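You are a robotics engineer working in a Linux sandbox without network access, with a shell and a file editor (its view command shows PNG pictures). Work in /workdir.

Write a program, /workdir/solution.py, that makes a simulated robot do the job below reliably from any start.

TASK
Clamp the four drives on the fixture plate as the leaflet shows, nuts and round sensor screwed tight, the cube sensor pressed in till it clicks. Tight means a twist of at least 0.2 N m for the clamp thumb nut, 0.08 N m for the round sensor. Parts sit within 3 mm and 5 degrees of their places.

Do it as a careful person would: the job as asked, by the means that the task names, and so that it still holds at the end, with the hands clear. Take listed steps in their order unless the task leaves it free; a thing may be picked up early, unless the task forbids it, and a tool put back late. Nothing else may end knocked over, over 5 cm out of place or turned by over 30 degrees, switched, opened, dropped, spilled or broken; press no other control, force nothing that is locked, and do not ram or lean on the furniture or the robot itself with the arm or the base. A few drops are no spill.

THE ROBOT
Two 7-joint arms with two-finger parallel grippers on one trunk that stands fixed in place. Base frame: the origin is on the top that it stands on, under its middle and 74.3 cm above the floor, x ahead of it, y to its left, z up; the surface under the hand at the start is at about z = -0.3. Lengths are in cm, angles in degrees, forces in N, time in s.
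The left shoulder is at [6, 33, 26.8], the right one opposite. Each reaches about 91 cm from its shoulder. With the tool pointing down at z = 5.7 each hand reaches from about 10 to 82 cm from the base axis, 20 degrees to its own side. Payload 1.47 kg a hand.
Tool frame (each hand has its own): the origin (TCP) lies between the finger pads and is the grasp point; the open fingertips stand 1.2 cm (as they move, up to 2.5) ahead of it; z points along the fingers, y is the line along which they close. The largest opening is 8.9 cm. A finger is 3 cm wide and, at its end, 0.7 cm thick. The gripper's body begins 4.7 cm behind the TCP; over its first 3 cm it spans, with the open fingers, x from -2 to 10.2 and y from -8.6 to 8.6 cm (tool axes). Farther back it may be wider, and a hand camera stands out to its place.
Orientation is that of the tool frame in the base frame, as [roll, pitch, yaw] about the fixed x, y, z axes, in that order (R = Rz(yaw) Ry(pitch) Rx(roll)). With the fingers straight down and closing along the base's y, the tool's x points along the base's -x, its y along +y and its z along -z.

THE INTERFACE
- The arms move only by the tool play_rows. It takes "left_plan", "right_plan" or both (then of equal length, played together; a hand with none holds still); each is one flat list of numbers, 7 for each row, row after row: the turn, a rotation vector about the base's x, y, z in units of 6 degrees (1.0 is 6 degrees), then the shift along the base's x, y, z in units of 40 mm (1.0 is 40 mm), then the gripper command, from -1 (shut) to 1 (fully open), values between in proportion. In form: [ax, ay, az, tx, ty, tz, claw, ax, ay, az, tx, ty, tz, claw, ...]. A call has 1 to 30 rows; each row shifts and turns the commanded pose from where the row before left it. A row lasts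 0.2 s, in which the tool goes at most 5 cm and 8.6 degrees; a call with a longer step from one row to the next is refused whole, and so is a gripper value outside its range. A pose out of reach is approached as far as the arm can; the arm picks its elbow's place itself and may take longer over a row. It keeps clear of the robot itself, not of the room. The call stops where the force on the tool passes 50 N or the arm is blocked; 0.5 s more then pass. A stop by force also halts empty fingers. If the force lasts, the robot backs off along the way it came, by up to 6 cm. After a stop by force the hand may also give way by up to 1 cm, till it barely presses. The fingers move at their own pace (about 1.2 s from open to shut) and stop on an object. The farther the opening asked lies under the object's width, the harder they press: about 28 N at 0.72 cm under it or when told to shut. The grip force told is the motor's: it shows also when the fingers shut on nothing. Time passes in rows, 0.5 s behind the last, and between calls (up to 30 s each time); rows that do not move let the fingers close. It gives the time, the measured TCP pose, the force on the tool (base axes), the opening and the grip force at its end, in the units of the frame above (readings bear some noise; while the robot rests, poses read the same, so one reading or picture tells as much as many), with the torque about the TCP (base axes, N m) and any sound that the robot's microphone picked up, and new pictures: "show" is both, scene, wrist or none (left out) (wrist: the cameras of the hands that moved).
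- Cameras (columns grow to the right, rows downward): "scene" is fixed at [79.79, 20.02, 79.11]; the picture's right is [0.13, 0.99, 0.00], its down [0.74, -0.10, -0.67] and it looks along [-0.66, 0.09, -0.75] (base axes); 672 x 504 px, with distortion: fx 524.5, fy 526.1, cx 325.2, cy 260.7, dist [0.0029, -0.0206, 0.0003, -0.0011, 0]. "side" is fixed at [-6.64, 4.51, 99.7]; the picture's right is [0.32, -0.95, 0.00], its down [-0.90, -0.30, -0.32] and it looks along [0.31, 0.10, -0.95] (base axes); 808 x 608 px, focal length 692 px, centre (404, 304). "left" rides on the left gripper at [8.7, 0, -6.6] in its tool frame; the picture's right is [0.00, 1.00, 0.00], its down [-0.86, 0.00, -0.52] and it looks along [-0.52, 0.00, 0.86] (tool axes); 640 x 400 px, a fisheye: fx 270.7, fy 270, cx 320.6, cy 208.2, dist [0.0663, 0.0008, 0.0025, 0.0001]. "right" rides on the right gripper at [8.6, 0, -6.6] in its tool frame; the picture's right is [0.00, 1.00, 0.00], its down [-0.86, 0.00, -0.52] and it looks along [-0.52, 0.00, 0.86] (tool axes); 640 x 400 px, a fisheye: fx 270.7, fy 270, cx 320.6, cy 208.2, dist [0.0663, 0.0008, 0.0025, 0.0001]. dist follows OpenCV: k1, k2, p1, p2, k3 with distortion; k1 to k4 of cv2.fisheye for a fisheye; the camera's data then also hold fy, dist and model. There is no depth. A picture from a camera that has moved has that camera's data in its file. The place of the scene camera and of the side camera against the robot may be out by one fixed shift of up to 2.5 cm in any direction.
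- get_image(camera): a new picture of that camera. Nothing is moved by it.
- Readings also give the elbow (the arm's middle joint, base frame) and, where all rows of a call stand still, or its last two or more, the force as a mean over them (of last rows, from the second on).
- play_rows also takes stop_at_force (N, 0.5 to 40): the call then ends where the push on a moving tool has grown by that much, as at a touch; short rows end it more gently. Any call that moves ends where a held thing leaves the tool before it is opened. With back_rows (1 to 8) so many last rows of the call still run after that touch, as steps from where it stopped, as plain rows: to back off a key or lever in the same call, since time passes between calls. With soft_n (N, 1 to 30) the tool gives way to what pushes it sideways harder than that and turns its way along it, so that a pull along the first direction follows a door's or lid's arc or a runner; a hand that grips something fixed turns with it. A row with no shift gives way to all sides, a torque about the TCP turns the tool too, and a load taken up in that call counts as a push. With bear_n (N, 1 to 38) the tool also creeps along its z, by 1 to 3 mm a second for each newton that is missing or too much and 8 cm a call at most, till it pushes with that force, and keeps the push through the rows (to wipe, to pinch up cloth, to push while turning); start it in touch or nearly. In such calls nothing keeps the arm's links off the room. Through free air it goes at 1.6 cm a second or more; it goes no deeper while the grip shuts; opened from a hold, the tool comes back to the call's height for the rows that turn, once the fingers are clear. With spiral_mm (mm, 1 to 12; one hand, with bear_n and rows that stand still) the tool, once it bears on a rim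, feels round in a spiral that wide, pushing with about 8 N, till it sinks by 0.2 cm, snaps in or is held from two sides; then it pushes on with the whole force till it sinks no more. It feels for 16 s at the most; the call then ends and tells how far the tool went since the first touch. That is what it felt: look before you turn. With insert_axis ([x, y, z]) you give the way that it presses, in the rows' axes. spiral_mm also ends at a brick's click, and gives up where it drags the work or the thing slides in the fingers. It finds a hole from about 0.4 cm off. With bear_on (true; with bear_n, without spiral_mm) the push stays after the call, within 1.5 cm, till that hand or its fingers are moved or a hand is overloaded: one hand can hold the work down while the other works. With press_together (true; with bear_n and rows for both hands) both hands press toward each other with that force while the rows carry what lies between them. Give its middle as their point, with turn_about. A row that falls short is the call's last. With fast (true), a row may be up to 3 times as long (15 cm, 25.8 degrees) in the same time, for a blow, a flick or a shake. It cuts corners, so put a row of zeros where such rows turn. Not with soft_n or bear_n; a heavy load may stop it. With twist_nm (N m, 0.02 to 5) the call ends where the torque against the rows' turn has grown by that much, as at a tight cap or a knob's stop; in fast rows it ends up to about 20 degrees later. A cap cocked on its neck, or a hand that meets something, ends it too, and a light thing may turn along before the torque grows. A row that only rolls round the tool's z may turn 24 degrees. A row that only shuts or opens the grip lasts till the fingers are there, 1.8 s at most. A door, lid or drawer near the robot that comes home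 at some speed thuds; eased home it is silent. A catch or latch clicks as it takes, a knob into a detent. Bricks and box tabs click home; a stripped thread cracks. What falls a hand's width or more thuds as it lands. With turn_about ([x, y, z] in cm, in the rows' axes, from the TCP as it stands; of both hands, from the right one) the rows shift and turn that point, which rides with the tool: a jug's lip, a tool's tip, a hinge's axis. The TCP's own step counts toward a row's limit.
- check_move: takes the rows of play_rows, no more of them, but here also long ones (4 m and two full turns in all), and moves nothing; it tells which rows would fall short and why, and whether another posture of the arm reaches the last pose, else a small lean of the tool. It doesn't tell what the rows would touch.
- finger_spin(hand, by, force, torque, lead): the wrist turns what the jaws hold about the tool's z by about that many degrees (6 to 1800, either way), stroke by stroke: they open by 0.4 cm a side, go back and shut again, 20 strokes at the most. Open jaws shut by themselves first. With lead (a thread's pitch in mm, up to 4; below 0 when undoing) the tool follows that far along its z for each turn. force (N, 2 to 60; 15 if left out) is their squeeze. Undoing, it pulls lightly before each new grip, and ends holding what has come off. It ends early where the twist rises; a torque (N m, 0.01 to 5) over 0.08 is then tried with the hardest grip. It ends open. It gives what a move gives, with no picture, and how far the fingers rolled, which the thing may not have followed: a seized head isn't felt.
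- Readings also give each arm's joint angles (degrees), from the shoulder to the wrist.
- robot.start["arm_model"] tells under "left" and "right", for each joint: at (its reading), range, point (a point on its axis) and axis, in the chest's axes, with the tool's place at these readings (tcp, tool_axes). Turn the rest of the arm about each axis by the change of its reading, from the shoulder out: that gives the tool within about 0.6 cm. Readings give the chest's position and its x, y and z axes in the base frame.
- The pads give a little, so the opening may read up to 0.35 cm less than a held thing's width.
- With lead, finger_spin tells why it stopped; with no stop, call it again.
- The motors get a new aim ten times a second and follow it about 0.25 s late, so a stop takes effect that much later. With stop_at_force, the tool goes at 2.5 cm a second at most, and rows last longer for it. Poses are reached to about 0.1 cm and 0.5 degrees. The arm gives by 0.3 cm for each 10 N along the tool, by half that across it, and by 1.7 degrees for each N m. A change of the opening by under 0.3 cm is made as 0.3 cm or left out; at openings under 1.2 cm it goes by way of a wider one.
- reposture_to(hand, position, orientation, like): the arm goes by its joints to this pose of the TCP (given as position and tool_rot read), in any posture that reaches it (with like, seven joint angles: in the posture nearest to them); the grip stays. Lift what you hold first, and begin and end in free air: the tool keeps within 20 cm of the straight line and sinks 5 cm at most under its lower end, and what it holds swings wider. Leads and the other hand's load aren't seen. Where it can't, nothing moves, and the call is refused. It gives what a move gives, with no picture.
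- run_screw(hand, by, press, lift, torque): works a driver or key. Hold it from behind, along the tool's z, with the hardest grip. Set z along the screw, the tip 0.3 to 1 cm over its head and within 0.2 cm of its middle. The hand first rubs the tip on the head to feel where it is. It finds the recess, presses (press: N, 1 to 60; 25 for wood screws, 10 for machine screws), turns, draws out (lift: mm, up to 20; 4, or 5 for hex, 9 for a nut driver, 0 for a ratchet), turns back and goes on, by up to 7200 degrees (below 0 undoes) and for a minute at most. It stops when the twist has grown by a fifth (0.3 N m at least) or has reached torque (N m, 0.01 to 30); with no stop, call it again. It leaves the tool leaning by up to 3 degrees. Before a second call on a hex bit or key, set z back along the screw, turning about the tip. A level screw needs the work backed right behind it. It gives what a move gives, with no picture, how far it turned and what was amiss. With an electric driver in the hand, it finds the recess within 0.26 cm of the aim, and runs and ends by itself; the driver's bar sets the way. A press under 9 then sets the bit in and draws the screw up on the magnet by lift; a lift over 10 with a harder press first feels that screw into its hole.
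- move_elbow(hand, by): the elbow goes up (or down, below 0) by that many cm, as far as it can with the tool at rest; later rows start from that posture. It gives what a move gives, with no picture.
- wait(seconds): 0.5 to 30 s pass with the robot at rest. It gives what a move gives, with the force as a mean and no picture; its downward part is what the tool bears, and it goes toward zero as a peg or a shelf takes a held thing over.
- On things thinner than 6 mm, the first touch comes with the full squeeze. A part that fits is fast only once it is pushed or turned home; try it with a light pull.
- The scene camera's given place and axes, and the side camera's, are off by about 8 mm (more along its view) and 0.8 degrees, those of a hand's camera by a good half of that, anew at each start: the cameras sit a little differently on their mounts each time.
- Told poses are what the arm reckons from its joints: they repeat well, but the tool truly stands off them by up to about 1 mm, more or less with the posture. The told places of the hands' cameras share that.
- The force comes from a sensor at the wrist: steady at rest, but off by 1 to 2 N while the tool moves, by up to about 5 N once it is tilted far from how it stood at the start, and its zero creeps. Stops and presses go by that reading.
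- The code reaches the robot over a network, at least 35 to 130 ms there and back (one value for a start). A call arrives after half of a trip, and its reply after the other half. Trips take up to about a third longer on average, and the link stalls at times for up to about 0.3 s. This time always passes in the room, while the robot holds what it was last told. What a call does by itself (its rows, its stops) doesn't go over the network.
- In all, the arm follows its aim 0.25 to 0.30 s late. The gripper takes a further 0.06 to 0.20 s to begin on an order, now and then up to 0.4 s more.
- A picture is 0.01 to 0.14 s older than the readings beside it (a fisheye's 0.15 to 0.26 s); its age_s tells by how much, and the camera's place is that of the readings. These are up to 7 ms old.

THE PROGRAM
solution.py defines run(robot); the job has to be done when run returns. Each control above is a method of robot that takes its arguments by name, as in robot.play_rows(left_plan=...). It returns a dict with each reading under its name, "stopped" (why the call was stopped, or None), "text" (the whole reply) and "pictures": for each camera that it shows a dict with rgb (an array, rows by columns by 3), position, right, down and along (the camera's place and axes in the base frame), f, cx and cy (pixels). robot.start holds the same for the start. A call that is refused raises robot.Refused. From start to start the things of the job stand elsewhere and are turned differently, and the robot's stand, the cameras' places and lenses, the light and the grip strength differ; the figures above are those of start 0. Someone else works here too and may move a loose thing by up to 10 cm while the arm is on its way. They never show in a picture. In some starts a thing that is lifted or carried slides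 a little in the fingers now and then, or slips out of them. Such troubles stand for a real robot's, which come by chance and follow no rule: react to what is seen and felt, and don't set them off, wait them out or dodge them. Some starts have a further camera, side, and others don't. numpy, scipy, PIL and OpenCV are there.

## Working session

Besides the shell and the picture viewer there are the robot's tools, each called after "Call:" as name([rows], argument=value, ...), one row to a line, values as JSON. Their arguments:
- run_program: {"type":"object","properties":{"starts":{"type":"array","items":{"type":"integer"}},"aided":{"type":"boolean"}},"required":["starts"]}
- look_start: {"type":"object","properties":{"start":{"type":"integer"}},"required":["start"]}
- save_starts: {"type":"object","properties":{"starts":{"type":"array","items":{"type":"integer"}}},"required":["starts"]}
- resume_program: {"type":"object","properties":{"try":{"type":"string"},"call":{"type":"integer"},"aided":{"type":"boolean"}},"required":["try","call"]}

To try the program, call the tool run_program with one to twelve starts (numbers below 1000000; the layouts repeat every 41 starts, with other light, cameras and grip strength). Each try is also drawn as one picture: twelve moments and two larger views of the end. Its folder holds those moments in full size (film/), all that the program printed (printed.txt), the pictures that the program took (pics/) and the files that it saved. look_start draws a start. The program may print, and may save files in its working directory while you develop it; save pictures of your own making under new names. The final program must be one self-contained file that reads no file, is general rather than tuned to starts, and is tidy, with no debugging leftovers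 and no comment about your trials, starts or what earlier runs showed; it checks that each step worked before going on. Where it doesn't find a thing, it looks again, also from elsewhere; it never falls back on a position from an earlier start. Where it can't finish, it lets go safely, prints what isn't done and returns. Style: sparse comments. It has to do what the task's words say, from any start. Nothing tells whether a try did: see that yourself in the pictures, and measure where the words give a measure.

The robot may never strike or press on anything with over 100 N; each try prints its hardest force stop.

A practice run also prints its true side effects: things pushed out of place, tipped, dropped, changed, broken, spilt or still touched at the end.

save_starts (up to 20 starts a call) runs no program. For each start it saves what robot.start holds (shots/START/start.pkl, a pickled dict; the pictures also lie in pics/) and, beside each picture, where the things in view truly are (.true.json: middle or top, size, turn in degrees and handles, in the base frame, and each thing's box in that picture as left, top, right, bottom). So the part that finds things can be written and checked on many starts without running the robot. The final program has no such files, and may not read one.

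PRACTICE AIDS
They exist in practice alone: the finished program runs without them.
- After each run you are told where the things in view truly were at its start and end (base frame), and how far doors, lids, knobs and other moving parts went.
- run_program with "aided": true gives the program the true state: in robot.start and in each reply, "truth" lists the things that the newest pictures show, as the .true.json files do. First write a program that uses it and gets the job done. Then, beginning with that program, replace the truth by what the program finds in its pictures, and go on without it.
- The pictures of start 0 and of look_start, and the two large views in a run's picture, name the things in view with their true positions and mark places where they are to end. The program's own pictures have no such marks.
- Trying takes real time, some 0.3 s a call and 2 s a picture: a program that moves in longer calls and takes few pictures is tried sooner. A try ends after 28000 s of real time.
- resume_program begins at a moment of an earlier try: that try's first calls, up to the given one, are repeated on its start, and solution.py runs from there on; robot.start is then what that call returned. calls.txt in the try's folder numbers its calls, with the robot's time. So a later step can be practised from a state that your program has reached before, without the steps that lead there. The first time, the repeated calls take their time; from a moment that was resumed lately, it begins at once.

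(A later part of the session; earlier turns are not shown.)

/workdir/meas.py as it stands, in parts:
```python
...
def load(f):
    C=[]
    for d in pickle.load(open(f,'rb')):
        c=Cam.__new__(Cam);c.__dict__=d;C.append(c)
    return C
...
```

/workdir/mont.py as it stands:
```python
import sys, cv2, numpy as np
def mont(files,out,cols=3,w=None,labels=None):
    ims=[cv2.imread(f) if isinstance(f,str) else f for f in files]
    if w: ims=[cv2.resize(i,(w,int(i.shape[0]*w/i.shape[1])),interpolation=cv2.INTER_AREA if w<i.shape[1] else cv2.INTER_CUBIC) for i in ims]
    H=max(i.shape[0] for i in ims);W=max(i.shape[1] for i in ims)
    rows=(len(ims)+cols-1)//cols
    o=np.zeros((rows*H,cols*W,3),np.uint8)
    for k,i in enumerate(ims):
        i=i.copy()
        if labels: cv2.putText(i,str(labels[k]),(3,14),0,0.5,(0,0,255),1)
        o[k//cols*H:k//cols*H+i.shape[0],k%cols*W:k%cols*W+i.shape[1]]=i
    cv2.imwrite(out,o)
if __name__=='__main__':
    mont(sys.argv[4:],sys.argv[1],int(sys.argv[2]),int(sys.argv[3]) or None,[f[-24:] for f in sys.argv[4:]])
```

Call:
run_program(starts=[1,5,6,8,12,17,18,22,25,29,30,38], aided=true)

```text
start 1: the program ran to its end; ended at 45 s after 35 calls; force stops 0; side effects: none; picture: runs/010_start1/film.png
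truly, at the start (base frame, cm): fixture plate middle [22.4, 10.1, 5.2], turned -28.0 degrees; comb block middle [49.6, 24.7, 1.1], turned -80.0 degrees; comb block middle [47.0, -5.6, 1.1], turned 75.0 degrees; red test drive middle [30.0, 25.9, 3.7], turned -99.0 degrees; yellow test drive middle [30.8, 31.0, 3.7], turned -99.0 degrees; blue test drive middle [29.6, 23.3, 3.7], turned -99.0 degrees; green test drive middle [30.4, 28.5, 3.7], turned -99.0 degrees; spacer sleeve middle [37.9, -5.5, 3.9], turned -95.0 degrees; spacer sleeve middle [37.4, -11.1, 3.9], turned -95.0 degrees; clamp bar middle [41.9, 7.8, 0.4], turned -95.0 degrees; clamp thumb nut middle [35.9, -15.9, 0.6], turned -107.0 degrees; clamp thumb nut middle [15.5, -16.3, 0.6], turned 89.0 degrees; round sensor middle [36.3, 10.2, 0.4], turned 171.0 degrees; cube sensor middle [42.6, -16.2, 0.4], turned -84.0 degrees; drive fixture leaflet middle [61.5, 0.3, 12.9], turned -95.0 degrees; peg board middle [31.5, -7.7, 0.7], turned -95.0 degrees
truly, at the end (base frame, cm): fixture plate middle [22.4, 10.1, 5.2], turned -28.0 degrees; comb block middle [49.6, 24.7, 1.1], turned -80.0 degrees; comb block middle [47.0, -5.6, 1.1], turned 75.0 degrees; red test drive middle [30.0, 25.9, 3.7], turned -99.0 degrees; yellow test drive middle [30.8, 31.0, 3.7], turned -99.0 degrees; blue test drive middle [29.6, 23.3, 3.7], turned -99.0 degrees; green test drive middle [30.4, 28.5, 3.7], turned -99.0 degrees; spacer sleeve middle [37.9, -5.5, 3.9], turned -95.0 degrees; spacer sleeve middle [37.4, -11.1, 3.9], turned -95.0 degrees; clamp bar middle [41.9, 7.8, 0.4], turned -95.0 degrees; clamp thumb nut middle [35.9, -15.9, 0.6], turned -107.0 degrees; clamp thumb nut middle [15.5, -16.3, 0.6], turned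 89.0 degrees; round sensor middle [36.3, 10.2, 0.4], turned 171.0 degrees; cube sensor middle [42.6, -16.2, 0.4], turned -84.0 degrees; peg board middle [31.5, -7.7, 0.7], turned -95.0 degrees; drive holder middle [30.2, 27.2, 0.8], turned -99.0 degrees

start 5: the program ran to its end; ended at 46 s after 35 calls; force stops 0; side effects: none; picture: runs/010_start5/film.png
truly, at the start (base frame, cm): fixture plate middle [28.1, 16.5, 5.2], turned -90.0 degrees; comb block middle [43.0, 36.1, 1.1], turned -159.0 degrees; comb block middle [42.0, 20.0, 1.1], turned -81.0 degrees; red test drive middle [26.6, 32.8, 3.7], turned -98.0 degrees; yellow test drive middle [27.3, 37.9, 3.7], turned -98.0 degrees; blue test drive middle [26.2, 30.2, 3.7], turned -98.0 degrees; green test drive middle [26.9, 35.3, 3.7], turned -98.0 degrees; spacer sleeve middle [38.6, 2.4, 3.8], turned -87.0 degrees; spacer sleeve middle [38.8, -3.2, 3.8], turned -87.0 degrees; clamp bar middle [10.4, 16.5, 0.4], turned -48.0 degrees; clamp thumb nut middle [43.1, -12.9, 0.5], turned 138.0 degrees; clamp thumb nut middle [16.4, 5.7, 0.5], turned 173.0 degrees; round sensor middle [19.2, -0.6, 0.4], turned 82.0 degrees; cube sensor middle [32.6, -9.5, 0.4], turned 66.0 degrees; peg board middle [32.5, -0.7, 0.7], turned -87.0 degrees; memory strip middle [30.7, -13.8, 1.7], turned 0.0 degrees
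truly, at the end (base frame, cm): fixture plate middle [28.1, 16.5, 5.2], turned -90.0 degrees; comb block middle [43.0, 36.1, 1.1], turned -159.0 degrees; comb block middle [42.0, 20.0, 1.1], turned -81.0 degrees; red test drive middle [26.6, 32.8, 3.7], turned -98.0 degrees; yellow test drive middle [27.3, 37.9, 3.7], turned -98.0 degrees; blue test drive middle [26.2, 30.2, 3.7], turned -98.0 degrees; green test drive middle [26.9, 35.3, 3.7], turned -98.0 degrees; spacer sleeve middle [38.6, 2.4, 3.8], turned -87.0 degrees; spacer sleeve middle [38.8, -3.2, 3.8], turned -87.0 degrees; clamp bar middle [10.4, 16.5, 0.4], turned -48.0 degrees; clamp thumb nut middle [43.1, -12.9, 0.5], turned 138.0 degrees; clamp thumb nut middle [16.4, 5.7, 0.5], turned 173.0 degrees; round sensor middle [19.2, -0.6, 0.4], turned 82.0 degrees; cube sensor middle [32.6, -9.5, 0.4], turned 66.0 degrees; peg board middle [32.5, -0.7, 0.7], turned -87.0 degrees; memory strip middle [30.7, -13.8, 1.7], turned 0.0 degrees

start 6: the program ran to its end; ended at 47 s after 35 calls; force stops 0; side effects: none; picture: runs/010_start6/film.png
truly, at the start (base frame, cm): fixture plate middle [23.4, 46.2, 5.5], turned -177.0 degrees; comb block middle [38.4, 64.2, 1.4], turned 79.0 degrees; comb block middle [44.7, 46.1, 1.4], turned -90.0 degrees; red test drive middle [18.5, 63.3, 4.0], turned -129.0 degrees; yellow test drive middle [21.8, 67.4, 4.0], turned -129.0 degrees; blue test drive middle [16.9, 61.3, 4.0], turned -129.0 degrees; green test drive middle [20.2, 65.3, 4.0], turned -129.0 degrees; spacer sleeve middle [43.0, 32.6, 4.1], turned -97.0 degrees; spacer sleeve middle [42.3, 27.0, 4.1], turned -97.0 degrees; clamp bar middle [38.5, 48.1, 0.7], turned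 -98.0 degrees; clamp thumb nut middle [22.8, 31.3, 0.8], turned -82.0 degrees; clamp thumb nut middle [22.7, 23.6, 0.8], turned -43.0 degrees; round sensor middle [35.9, 29.6, 1.3], turned -82.0 degrees; cube sensor middle [35.1, 21.9, 0.7], turned -126.0 degrees; memory strip middle [29.3, 10.2, 2.0], turned -3.0 degrees; memory strip middle [29.4, 12.6, 2.0], turned -3.0 degrees
truly, at the end (base frame, cm): fixture plate middle [23.4, 46.2, 5.5], turned -177.0 degrees; comb block middle [38.4, 64.2, 1.4], turned 79.0 degrees; comb block middle [44.7, 46.1, 1.4], turned -90.0 degrees; red test drive middle [18.5, 63.3, 4.0], turned -129.0 degrees; yellow test drive middle [21.8, 67.4, 4.0], turned -129.0 degrees; blue test drive middle [16.9, 61.3, 4.0], turned -129.0 degrees; green test drive middle [20.2, 65.3, 4.0], turned -129.0 degrees; spacer sleeve middle [43.0, 32.6, 4.1], turned -97.0 degrees; spacer sleeve middle [42.3, 27.0, 4.1], turned -97.0 degrees; clamp bar middle [38.5, 48.1, 0.7], turned -98.0 degrees; clamp thumb nut middle [22.8, 31.3, 0.8], turned -82.0 degrees; clamp thumb nut middle [22.7, 23.6, 0.8], turned -43.0 degrees; round sensor middle [35.9, 29.6, 1.3], turned -82.0 degrees; cube sensor middle [35.1, 21.9, 0.7], turned -126.0 degrees; memory strip middle [29.3, 10.2, 2.0], turned -3.0 degrees; memory strip middle [29.4, 12.6, 2.0], turned -3.0 degrees

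start 8: the program ran to its end; ended at 46 s after 35 calls; force stops 0; side effects: none; picture: runs/010_start8/film.png
truly, at the start (base frame, cm): fixture plate middle [23.0, 15.9, 5.3], turned 158.0 degrees; comb block middle [37.5, 7.0, 1.2], turned 69.0 degrees; comb block middle [45.8, 14.3, 1.2], turned 82.0 degrees; red test drive middle [27.2, 31.2, 3.8], turned -96.0 degrees; yellow test drive middle [27.7, 36.4, 3.8], turned -96.0 degrees; blue test drive middle [26.9, 28.7, 3.8], turned -96.0 degrees; green test drive middle [27.4, 33.8, 3.8], turned -96.0 degrees; spacer sleeve middle [35.2, -4.2, 4.0], turned -92.0 degrees; spacer sleeve middle [35.0, -9.8, 4.0], turned -92.0 degrees; clamp bar middle [40.4, 24.0, 0.5], turned 88.0 degrees; clamp thumb nut middle [8.4, 4.4, 0.7], turned -99.0 degrees; clamp thumb nut middle [22.9, -5.3, 1.3], turned -116.0 degrees; round sensor middle [44.0, 2.5, 0.6], turned 76.0 degrees; cube sensor middle [28.1, 1.8, 0.5], turned 63.0 degrees; drive fixture leaflet middle [58.4, 10.6, 13.0], turned -95.0 degrees; peg board middle [28.9, -6.8, 0.8], turned -92.0 degrees
truly, at the end (base frame, cm): fixture plate middle [23.0, 15.9, 5.3], turned 158.0 degrees; comb block middle [37.5, 7.0, 1.2], turned 69.0 degrees; comb block middle [45.8, 14.3, 1.2], turned 82.0 degrees; red test drive middle [27.2, 31.2, 3.8], turned -96.0 degrees; yellow test drive middle [27.7, 36.4, 3.8], turned -96.0 degrees; blue test drive middle [26.9, 28.7, 3.8], turned -96.0 degrees; green test drive middle [27.4, 33.8, 3.8], turned -96.0 degrees; spacer sleeve middle [35.2, -4.2, 4.0], turned -92.0 degrees; spacer sleeve middle [35.0, -9.8, 4.0], turned -92.0 degrees; clamp bar middle [40.4, 24.0, 0.5], turned 88.0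 degrees; clamp thumb nut middle [8.4, 4.4, 0.7], turned -99.0 degrees; clamp thumb nut middle [22.9, -5.3, 1.3], turned -116.0 degrees; round sensor middle [44.0, 2.5, 0.6], turned 76.0 degrees; cube sensor middle [28.1, 1.8, 0.5], turned 63.0 degrees; peg board middle [28.9, -6.8, 0.8], turned -92.0 degrees; drive fixture leaflet middle [58.4, 10.6, 13.0], turned -95.0 degrees

start 12: the program ran to its end; ended at 48 s after 35 calls; force stops 0; side effects: none; picture: runs/010_start12/film.png
truly, at the start (base frame, cm): fixture plate middle [25.6, 14.9, 5.4], turned 15.0 degrees; comb block middle [49.2, 24.3, 1.3], turned 100.0 degrees; comb block middle [47.0, 2.5, 1.3], turned 84.0 degrees; red test drive middle [31.8, 29.4, 3.9], turned -92.0 degrees; yellow test drive middle [32.0, 34.6, 3.9], turned -92.0 degrees; blue test drive middle [31.7, 26.8, 3.9], turned -92.0 degrees; green test drive middle [31.9, 32.0, 3.9], turned -92.0 degrees; spacer sleeve middle [29.3, -0.2, 4.1], turned -71.0 degrees; spacer sleeve middle [31.1, -5.5, 4.1], turned -71.0 degrees; clamp bar middle [41.1, 14.9, 0.6], turned -87.0 degrees; clamp thumb nut middle [44.5, -6.3, 0.8], turned 69.0 degrees; clamp thumb nut middle [21.6, -0.6, 1.4], turned 169.0 degrees; round sensor middle [13.3, -15.5, 0.7], turned -6.0 degrees; cube sensor middle [49.2, 14.8, 0.6], turned -124.0 degrees; drive fixture leaflet middle [62.9, 11.4, 13.1], turned -92.0 degrees; peg board middle [24.4, -4.8, 0.9], turned -71.0 degrees
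truly, at the end (base frame, cm): fixture plate middle [25.6, 14.9, 5.4], turned 15.0 degrees; comb block middle [49.2, 24.3, 1.3], turned 100.0 degrees; comb block middle [47.0, 2.5, 1.3], turned 84.0 degrees; red test drive middle [31.8, 29.4, 3.9], turned -92.0 degrees; yellow test drive middle [32.0, 34.6, 3.9], turned -92.0 degrees; blue test drive middle [31.7, 26.8, 3.9], turned -92.0 degrees; green test drive middle [31.9, 32.0, 3.9], turned -92.0 degrees; spacer sleeve middle [29.3, -0.2, 4.1], turned -71.0 degrees; spacer sleeve middle [31.1, -5.5, 4.1], turned -71.0 degrees; clamp bar middle [41.1, 14.9, 0.6], turned -87.0 degrees; clamp thumb nut middle [44.5, -6.3, 0.8], turned 69.0 degrees; clamp thumb nut middle [21.6, -0.6, 1.4], turned 169.0 degrees; round sensor middle [13.3, -15.5, 0.7], turned -6.0 degrees; cube sensor middle [49.2, 14.8, 0.6], turned -124.0 degrees; peg board middle [24.4, -4.8, 0.9], turned -71.0 degrees; memory strip middle [31.7, -17.8, 2.0], turned -2.0 degrees

start 17: the program ran to its end; ended at 46 s after 35 calls; force stops 0; side effects: none; picture: runs/010_start17/film.png
truly, at the start (base frame, cm): fixture plate middle [21.2, 16.6, 4.9], turned -86.0 degrees; comb block middle [7.8, 18.9, 0.8], turned -84.0 degrees; comb block middle [39.1, 3.6, 0.8], turned 98.0 degrees; red test drive middle [21.9, 32.3, 3.4], turned -90.0 degrees; yellow test drive middle [21.9, 37.5, 3.4], turned -90.0 degrees; blue test drive middle [22.0, 29.7, 3.4], turned -90.0 degrees; green test drive middle [21.9, 34.9, 3.4], turned -90.0 degrees; spacer sleeve middle [32.0, 3.6, 3.5], turned -85.0 degrees; spacer sleeve middle [32.5, -2.0, 3.5], turned -85.0 degrees; clamp bar middle [33.9, 32.5, 0.1], turned -85.0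 degrees; clamp thumb nut middle [23.0, -8.0, 0.2], turned -35.0 degrees; clamp thumb nut middle [9.2, -6.2, 0.2], turned -96.0 degrees; round sensor middle [23.9, 2.7, 0.7], turned 130.0 degrees; cube sensor middle [36.7, 18.0, 0.1], turned 146.0 degrees; drive fixture leaflet middle [52.2, 19.6, 12.5], turned -87.0 degrees; peg board middle [26.1, 0.2, 0.4], turned -85.0 degrees
truly, at the end (base frame, cm): fixture plate middle [21.2, 16.6, 4.9], turned -86.0 degrees; comb block middle [7.8, 18.9, 0.8], turned -84.0 degrees; comb block middle [39.1, 3.6, 0.8], turned 98.0 degrees; red test drive middle [21.9, 32.3, 3.4], turned -90.0 degrees; yellow test drive middle [21.9, 37.5, 3.4], turned -90.0 degrees; blue test drive middle [22.0, 29.7, 3.4], turned -90.0 degrees; green test drive middle [21.9, 34.9, 3.4], turned -90.0 degrees; spacer sleeve middle [32.0, 3.6, 3.5], turned -85.0 degrees; spacer sleeve middle [32.5, -2.0, 3.5], turned -85.0 degrees; clamp bar middle [33.9, 32.5, 0.1], turned -85.0 degrees; clamp thumb nut middle [23.0, -8.0, 0.2], turned -35.0 degrees; clamp thumb nut middle [9.2, -6.2, 0.2], turned -96.0 degrees; round sensor middle [23.9, 2.7, 0.7], turned 130.0 degrees; cube sensor middle [36.7, 18.0, 0.1], turned 146.0 degrees; peg board middle [26.1, 0.2, 0.4], turned -85.0 degrees; drive fixture leaflet middle [52.2, 19.6, 12.5], turned -87.0 degrees

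start 18: the program ran to its end; ended at 46 s after 35 calls; force stops 0; side effects: none; picture: runs/010_start18/film.png
truly, at the start (base frame, cm): fixture plate middle [32.8, 28.0, 5.5], turned -153.0 degrees; comb block middle [43.1, 45.9, 1.4], turned -150.0 degrees; comb block middle [48.1, 34.2, 1.4], turned -79.0 degrees; red test drive middle [28.4, 44.9, 4.0], turned -93.0 degrees; yellow test drive middle [28.6, 50.1, 4.0], turned -93.0 degrees; blue test drive middle [28.3, 42.3, 4.0], turned -93.0 degrees; green test drive middle [28.5, 47.5, 4.0], turned -93.0 degrees; spacer sleeve middle [37.8, 9.3, 4.1], turned -92.0 degrees; spacer sleeve middle [37.6, 3.7, 4.1], turned -92.0 degrees; clamp bar middle [4.1, 15.2, 0.7], turned 79.0 degrees; clamp thumb nut middle [31.6, 9.6, 1.4], turned -92.0 degrees; clamp thumb nut middle [44.5, 6.0, 0.8], turned 13.0 degrees; round sensor middle [23.4, 12.9, 1.1], turned 88.0 degrees; cube sensor middle [32.1, 2.7, 1.3], turned -13.0 degrees; drive holder middle [28.5, 46.2, 1.1], turned -93.0 degrees; memory strip middle [29.6, -3.1, 2.0], turned -4.0 degrees
truly, at the end (base frame, cm): fixture plate middle [32.8, 28.0, 5.5], turned -153.0 degrees; comb block middle [43.1, 45.9, 1.4], turned -150.0 degrees; comb block middle [48.1, 34.2, 1.4], turned -79.0 degrees; red test drive middle [28.4, 44.9, 4.0], turned -93.0 degrees; yellow test drive middle [28.6, 50.1, 4.0], turned -93.0 degrees; blue test drive middle [28.3, 42.3, 4.0], turned -93.0 degrees; green test drive middle [28.5, 47.5, 4.0], turned -93.0 degrees; spacer sleeve middle [37.8, 9.3, 4.1], turned -92.0 degrees; spacer sleeve middle [37.6, 3.7, 4.1], turned -92.0 degrees; clamp bar middle [4.1, 15.2, 0.7], turned 79.0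 degrees; clamp thumb nut middle [31.6, 9.6, 1.4], turned -92.0 degrees; clamp thumb nut middle [44.5, 6.0, 0.8], turned 13.0 degrees; round sensor middle [23.4, 12.9, 1.1], turned 88.0 degrees; cube sensor middle [32.1, 2.7, 1.3], turned -13.0 degrees; memory strip middle [29.6, -3.1, 2.0], turned -4.0 degrees; peg board middle [31.5, 6.7, 1.0], turned -92.0 degrees

start 22: the program ran to its end; ended at 46 s after 35 calls; force stops 0; side effects: none; picture: runs/010_start22/film.png
truly, at the start (base frame, cm): fixture plate middle [16.2, 16.9, 5.2], turned -87.0 degrees; comb block middle [28.2, 14.0, 1.1], turned -94.0 degrees; comb block middle [40.3, 10.9, 1.1], turned 75.0 degrees; red test drive middle [23.2, 32.4, 3.7], turned -91.0 degrees; yellow test drive middle [23.3, 37.6, 3.7], turned -91.0 degrees; blue test drive middle [23.2, 29.8, 3.7], turned -91.0 degrees; green test drive middle [23.3, 35.0, 3.7], turned -91.0 degrees; spacer sleeve middle [21.8, 2.0, 3.9], turned -83.0 degrees; spacer sleeve middle [22.4, -3.6, 3.9], turned -83.0 degrees; clamp bar middle [34.3, 18.3, 0.4], turned -89.0 degrees; clamp thumb nut middle [8.6, -0.9, 1.2], turned -107.0 degrees; clamp thumb nut middle [40.7, -8.6, 0.6], turned 97.0 degrees; round sensor middle [34.1, -2.9, 0.5], turned 126.0 degrees; cube sensor middle [28.6, -4.1, 0.4], turned 165.0 degrees; drive fixture leaflet middle [54.5, 15.2, 12.9], turned -91.0 degrees; memory strip middle [24.3, -14.7, 1.8], turned -1.0 degrees
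truly, at the end (base frame, cm): fixture plate middle [16.2, 16.9, 5.2], turned -87.0 degrees; comb block middle [28.2, 14.0, 1.1], turned -94.0 degrees; comb block middle [40.3, 10.9, 1.1], turned 75.0 degrees; red test drive middle [23.2, 32.4, 3.7], turned -91.0 degrees; yellow test drive middle [23.3, 37.6, 3.7], turned -91.0 degrees; blue test drive middle [23.2, 29.8, 3.7], turned -91.0 degrees; green test drive middle [23.3, 35.0, 3.7], turned -91.0 degrees; spacer sleeve middle [21.8, 2.0, 3.9], turned -83.0 degrees; spacer sleeve middle [22.4, -3.6, 3.9], turned -83.0 degrees; clamp bar middle [34.3, 18.3, 0.4], turned -89.0 degrees; clamp thumb nut middle [8.6, -0.9, 1.2], turned -107.0 degrees; clamp thumb nut middle [40.7, -8.6, 0.6], turned 97.0 degrees; round sensor middle [34.1, -2.9, 0.5], turned 126.0 degrees; cube sensor middle [28.6, -4.1, 0.4], turned 165.0 degrees; drive fixture leaflet middle [54.5, 15.2, 12.9], turned -91.0 degrees; peg board middle [15.9, -1.5, 0.7], turned -83.0 degrees

start 25: the program ran to its end; ended at 50 s after 35 calls; force stops 0; side effects: none; picture: runs/010_start25/film.png
truly, at the start (base frame, cm): fixture plate middle [31.3, 17.3, 4.9], turned -95.0 degrees; comb block middle [50.1, 22.6, 0.8], turned 83.0 degrees; comb block middle [41.1, 34.4, 0.8], turned -6.0 degrees; red test drive middle [27.3, 34.8, 3.4], turned -88.0 degrees; yellow test drive middle [27.1, 40.0, 3.4], turned -88.0 degrees; blue test drive middle [27.4, 32.2, 3.4], turned -88.0 degrees; green test drive middle [27.2, 37.4, 3.4], turned -88.0 degrees; spacer sleeve middle [37.3, 0.5, 3.5], turned -88.0 degrees; spacer sleeve middle [37.5, -5.1, 3.5], turned -88.0 degrees; clamp bar middle [43.7, 14.5, 0.1],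 turned -103.0 degrees; clamp thumb nut middle [18.9, 18.7, 0.2], turned 148.0 degrees; clamp thumb nut middle [16.7, 6.7, 0.2], turned 148.0 degrees; round sensor middle [49.3, 1.4, 0.1], turned -116.0 degrees; cube sensor middle [49.0, -1.8, 0.1], turned 154.0 degrees; drive holder middle [27.2, 36.1, 0.5], turned -88.0 degrees; peg board middle [31.2, -2.5, 0.4], turned -88.0 degrees
truly, at the end (base frame, cm): fixture plate middle [31.3, 17.3, 4.9], turned -95.0 degrees; comb block middle [50.1, 22.6, 0.8], turned 83.0 degrees; comb block middle [41.1, 34.4, 0.8], turned -6.0 degrees; red test drive middle [27.3, 34.8, 3.4], turned -88.0 degrees; yellow test drive middle [27.1, 40.0, 3.4], turned -88.0 degrees; blue test drive middle [27.4, 32.2, 3.4], turned -88.0 degrees; green test drive middle [27.2, 37.4, 3.4], turned -88.0 degrees; spacer sleeve middle [37.3, 0.5, 3.5], turned -88.0 degrees; spacer sleeve middle [37.5, -5.1, 3.5], turned -88.0 degrees; clamp bar middle [43.7, 14.5, 0.1], turned -103.0 degrees; clamp thumb nut middle [18.9, 18.7, 0.2], turned 148.0 degrees; clamp thumb nut middle [16.7, 6.7, 0.2], turned 148.0 degrees; round sensor middle [49.3, 1.4, 0.1], turned -116.0 degrees; cube sensor middle [49.0, -1.8, 0.1], turned 154.0 degrees; peg board middle [31.2, -2.5, 0.4], turned -88.0 degrees; memory strip middle [31.8, -12.7, 1.4], turned -6.0 degrees

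start 29: the program ran to its end; ended at 48 s after 35 calls; force stops 0; side effects: none; picture: runs/010_start29/film.png
truly, at the start (base frame, cm): fixture plate middle [26.3, 20.8, 5.2], turned -90.0 degrees; comb block middle [43.9, 39.7, 1.1], turned -96.0 degrees; comb block middle [44.9, 11.1, 1.1], turned 98.0 degrees; red test drive middle [29.7, 38.3, 3.7], turned -95.0 degrees; yellow test drive middle [30.2, 43.4, 3.7], turned -95.0 degrees; blue test drive middle [29.4, 35.7, 3.7], turned -95.0 degrees; green test drive middle [29.9, 40.9, 3.7], turned -95.0 degrees; spacer sleeve middle [36.6, 4.7, 3.9], turned -88.0 degrees; spacer sleeve middle [36.8, -0.9, 3.9], turned -88.0 degrees; clamp bar middle [38.8, 20.0, 0.4], turned -91.0 degrees; clamp thumb nut middle [15.1, 16.0, 0.6], turned -56.0 degrees; clamp thumb nut middle [15.8, 23.3, 0.6], turned 106.0 degrees; round sensor middle [41.5, 2.1, 0.5], turned 40.0 degrees; cube sensor middle [5.1, 6.5, 0.4], turned 4.0 degrees; drive holder middle [29.8, 39.6, 0.8], turned -95.0 degrees; drive fixture leaflet middle [58.7, 20.8, 12.9], turned -90.0 degrees
truly, at the end (base frame, cm): fixture plate middle [26.3, 20.8, 5.2], turned -90.0 degrees; comb block middle [43.9, 39.7, 1.1], turned -96.0 degrees; comb block middle [44.9, 11.1, 1.1], turned 98.0 degrees; red test drive middle [29.7, 38.3, 3.7], turned -95.0 degrees; yellow test drive middle [30.2, 43.4, 3.7], turned -95.0 degrees; blue test drive middle [29.4, 35.7, 3.7], turned -95.0 degrees; green test drive middle [29.9, 40.9, 3.7], turned -95.0 degrees; spacer sleeve middle [36.6, 4.7, 3.9], turned -88.0 degrees; spacer sleeve middle [36.8, -0.9, 3.9], turned -88.0 degrees; clamp bar middle [38.8, 20.0, 0.4], turned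 -91.0 degrees; clamp thumb nut middle [15.1, 16.0, 0.6], turned -56.0 degrees; clamp thumb nut middle [15.8, 23.3, 0.6], turned 106.0 degrees; round sensor middle [41.5, 2.1, 0.5], turned 40.0 degrees; cube sensor middle [5.1, 6.5, 0.4], turned 4.0 degrees; peg board middle [30.5, 1.7, 0.7], turned -88.0 degrees; memory strip middle [28.7, -9.4, 1.8], turned 0.0 degrees

start 30: the program ran to its end; ended at 44 s after 35 calls; force stops 0; side effects: none; picture: runs/010_start30/film.png
truly, at the start (base frame, cm): fixture plate middle [27.0, 20.8, 5.0], turned -89.0 degrees; comb block middle [44.6, 31.9, 0.9], turned 70.0 degrees; comb block middle [43.3, 17.6, 0.9], turned 86.0 degrees; red test drive middle [28.8, 38.1, 3.5], turned -82.0 degrees; yellow test drive middle [28.1, 43.3, 3.5], turned -82.0 degrees; blue test drive middle [29.2, 35.5, 3.5], turned -82.0 degrees; green test drive middle [28.4, 40.7, 3.5], turned -82.0 degrees; spacer sleeve middle [38.3, 3.8, 3.6], turned -103.0 degrees; spacer sleeve middle [37.0, -1.6, 3.6], turned -103.0 degrees; clamp bar middle [38.3, 20.7, 0.2], turned -89.0 degrees; clamp thumb nut middle [7.5, 4.3, 0.3], turned -110.0 degrees; clamp thumb nut middle [16.5, 10.0, 0.3], turned 133.0 degrees; round sensor middle [7.1, 16.3, 0.2], turned -21.0 degrees; cube sensor middle [44.9, 3.5, 0.2], turned 7.0 degrees; peg board middle [31.6, 2.6, 0.5], turned -103.0 degrees; memory strip middle [29.9, -9.4, 1.5], turned 1.0 degrees
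truly, at the end (base frame, cm): fixture plate middle [27.0, 20.8, 5.0], turned -89.0 degrees; comb block middle [44.6, 31.9, 0.9], turned 70.0 degrees; comb block middle [43.3, 17.6, 0.9], turned 86.0 degrees; red test drive middle [28.8, 38.1, 3.5], turned -82.0 degrees; yellow test drive middle [28.1, 43.3, 3.5], turned -82.0 degrees; blue test drive middle [29.2, 35.5, 3.5], turned -82.0 degrees; green test drive middle [28.4, 40.7, 3.5], turned -82.0 degrees; spacer sleeve middle [38.3, 3.8, 3.6], turned -103.0 degrees; spacer sleeve middle [37.0, -1.6, 3.6], turned -103.0 degrees; clamp bar middle [38.3, 20.7, 0.2], turned -89.0 degrees; clamp thumb nut middle [7.5, 4.3, 0.3], turned -110.0 degrees; clamp thumb nut middle [16.5, 10.0, 0.3], turned 133.0 degrees; round sensor middle [7.1, 16.3, 0.2], turned -21.0 degrees; cube sensor middle [44.9, 3.5, 0.2], turned 7.0 degrees; peg board middle [31.6, 2.6, 0.5], turned -103.0 degrees; memory strip middle [29.9, -9.4, 1.5], turned 1.0 degrees

start 38: the program ran to its end; ended at 44 s after 35 calls; force stops 0; side effects: none; picture: runs/010_start38/film.png
truly, at the start (base frame, cm): fixture plate middle [25.8, 22.7, 4.7], turned -87.0 degrees; comb block middle [38.8, 39.8, 0.6], turned -100.0 degrees; comb block middle [42.9, 17.7, 0.6], turned 102.0 degrees; red test drive middle [22.8, 38.7, 3.2], turned -98.0 degrees; yellow test drive middle [23.6, 43.9, 3.2], turned -98.0 degrees; blue test drive middle [22.4, 36.1, 3.2], turned -98.0 degrees; green test drive middle [23.2, 41.3, 3.2], turned -98.0 degrees; spacer sleeve middle [37.1, 6.9, 3.3], turned -87.0 degrees; spacer sleeve middle [37.5, 1.3, 3.3], turned -87.0 degrees; clamp bar middle [36.6, 22.5, -0.1], turned -90.0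 degrees; clamp thumb nut middle [12.5, 10.0, 0.0], turned -93.0 degrees; clamp thumb nut middle [16.1, 3.3, 0.0], turned -44.0 degrees; round sensor middle [42.7, -4.2, -0.1], turned 101.0 degrees; cube sensor middle [26.0, -2.4, 0.2], turned -87.0 degrees; memory strip middle [29.9, -7.3, 1.2], turned 3.0 degrees; peg board middle [31.1, 3.7, 0.2], turned -87.0 degrees
truly, at the end (base frame, cm): fixture plate middle [25.8, 22.7, 4.7], turned -87.0 degrees; comb block middle [38.8, 39.8, 0.6], turned -100.0 degrees; comb block middle [42.9, 17.7, 0.6], turned 102.0 degrees; red test drive middle [22.8, 38.7, 3.2], turned -98.0 degrees; yellow test drive middle [23.6, 43.9, 3.2], turned -98.0 degrees; blue test drive middle [22.4, 36.1, 3.2], turned -98.0 degrees; green test drive middle [23.2, 41.3, 3.2], turned -98.0 degrees; spacer sleeve middle [37.1, 6.9, 3.3], turned -87.0 degrees; spacer sleeve middle [37.5, 1.3, 3.3], turned -87.0 degrees; clamp bar middle [36.6, 22.5, -0.1], turned -90.0 degrees; clamp thumb nut middle [12.5, 10.0, 0.0], turned -93.0 degrees; clamp thumb nut middle [16.1, 3.3, 0.0], turned -44.0 degrees; round sensor middle [42.7, -4.2, -0.1], turned 101.0 degrees; cube sensor middle [26.0, -2.4, 0.2], turned -87.0 degrees; peg board middle [31.1, 3.7, 0.2], turned -87.0 degrees; memory strip middle [29.9, -7.3, 1.2], turned 3.0 degrees
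```

```bash
cd /workdir; python3 - <<'EOF'
import pickle,cv2,numpy as np
from mont import mont
D=pickle.load(open('runs/010_start29/views.pkl','rb'))
mont([d['pic']['rgb'][...,::-1] for d in D],'v/a.png',3,520,range(11))
EOF
```

```text
(no output)
```

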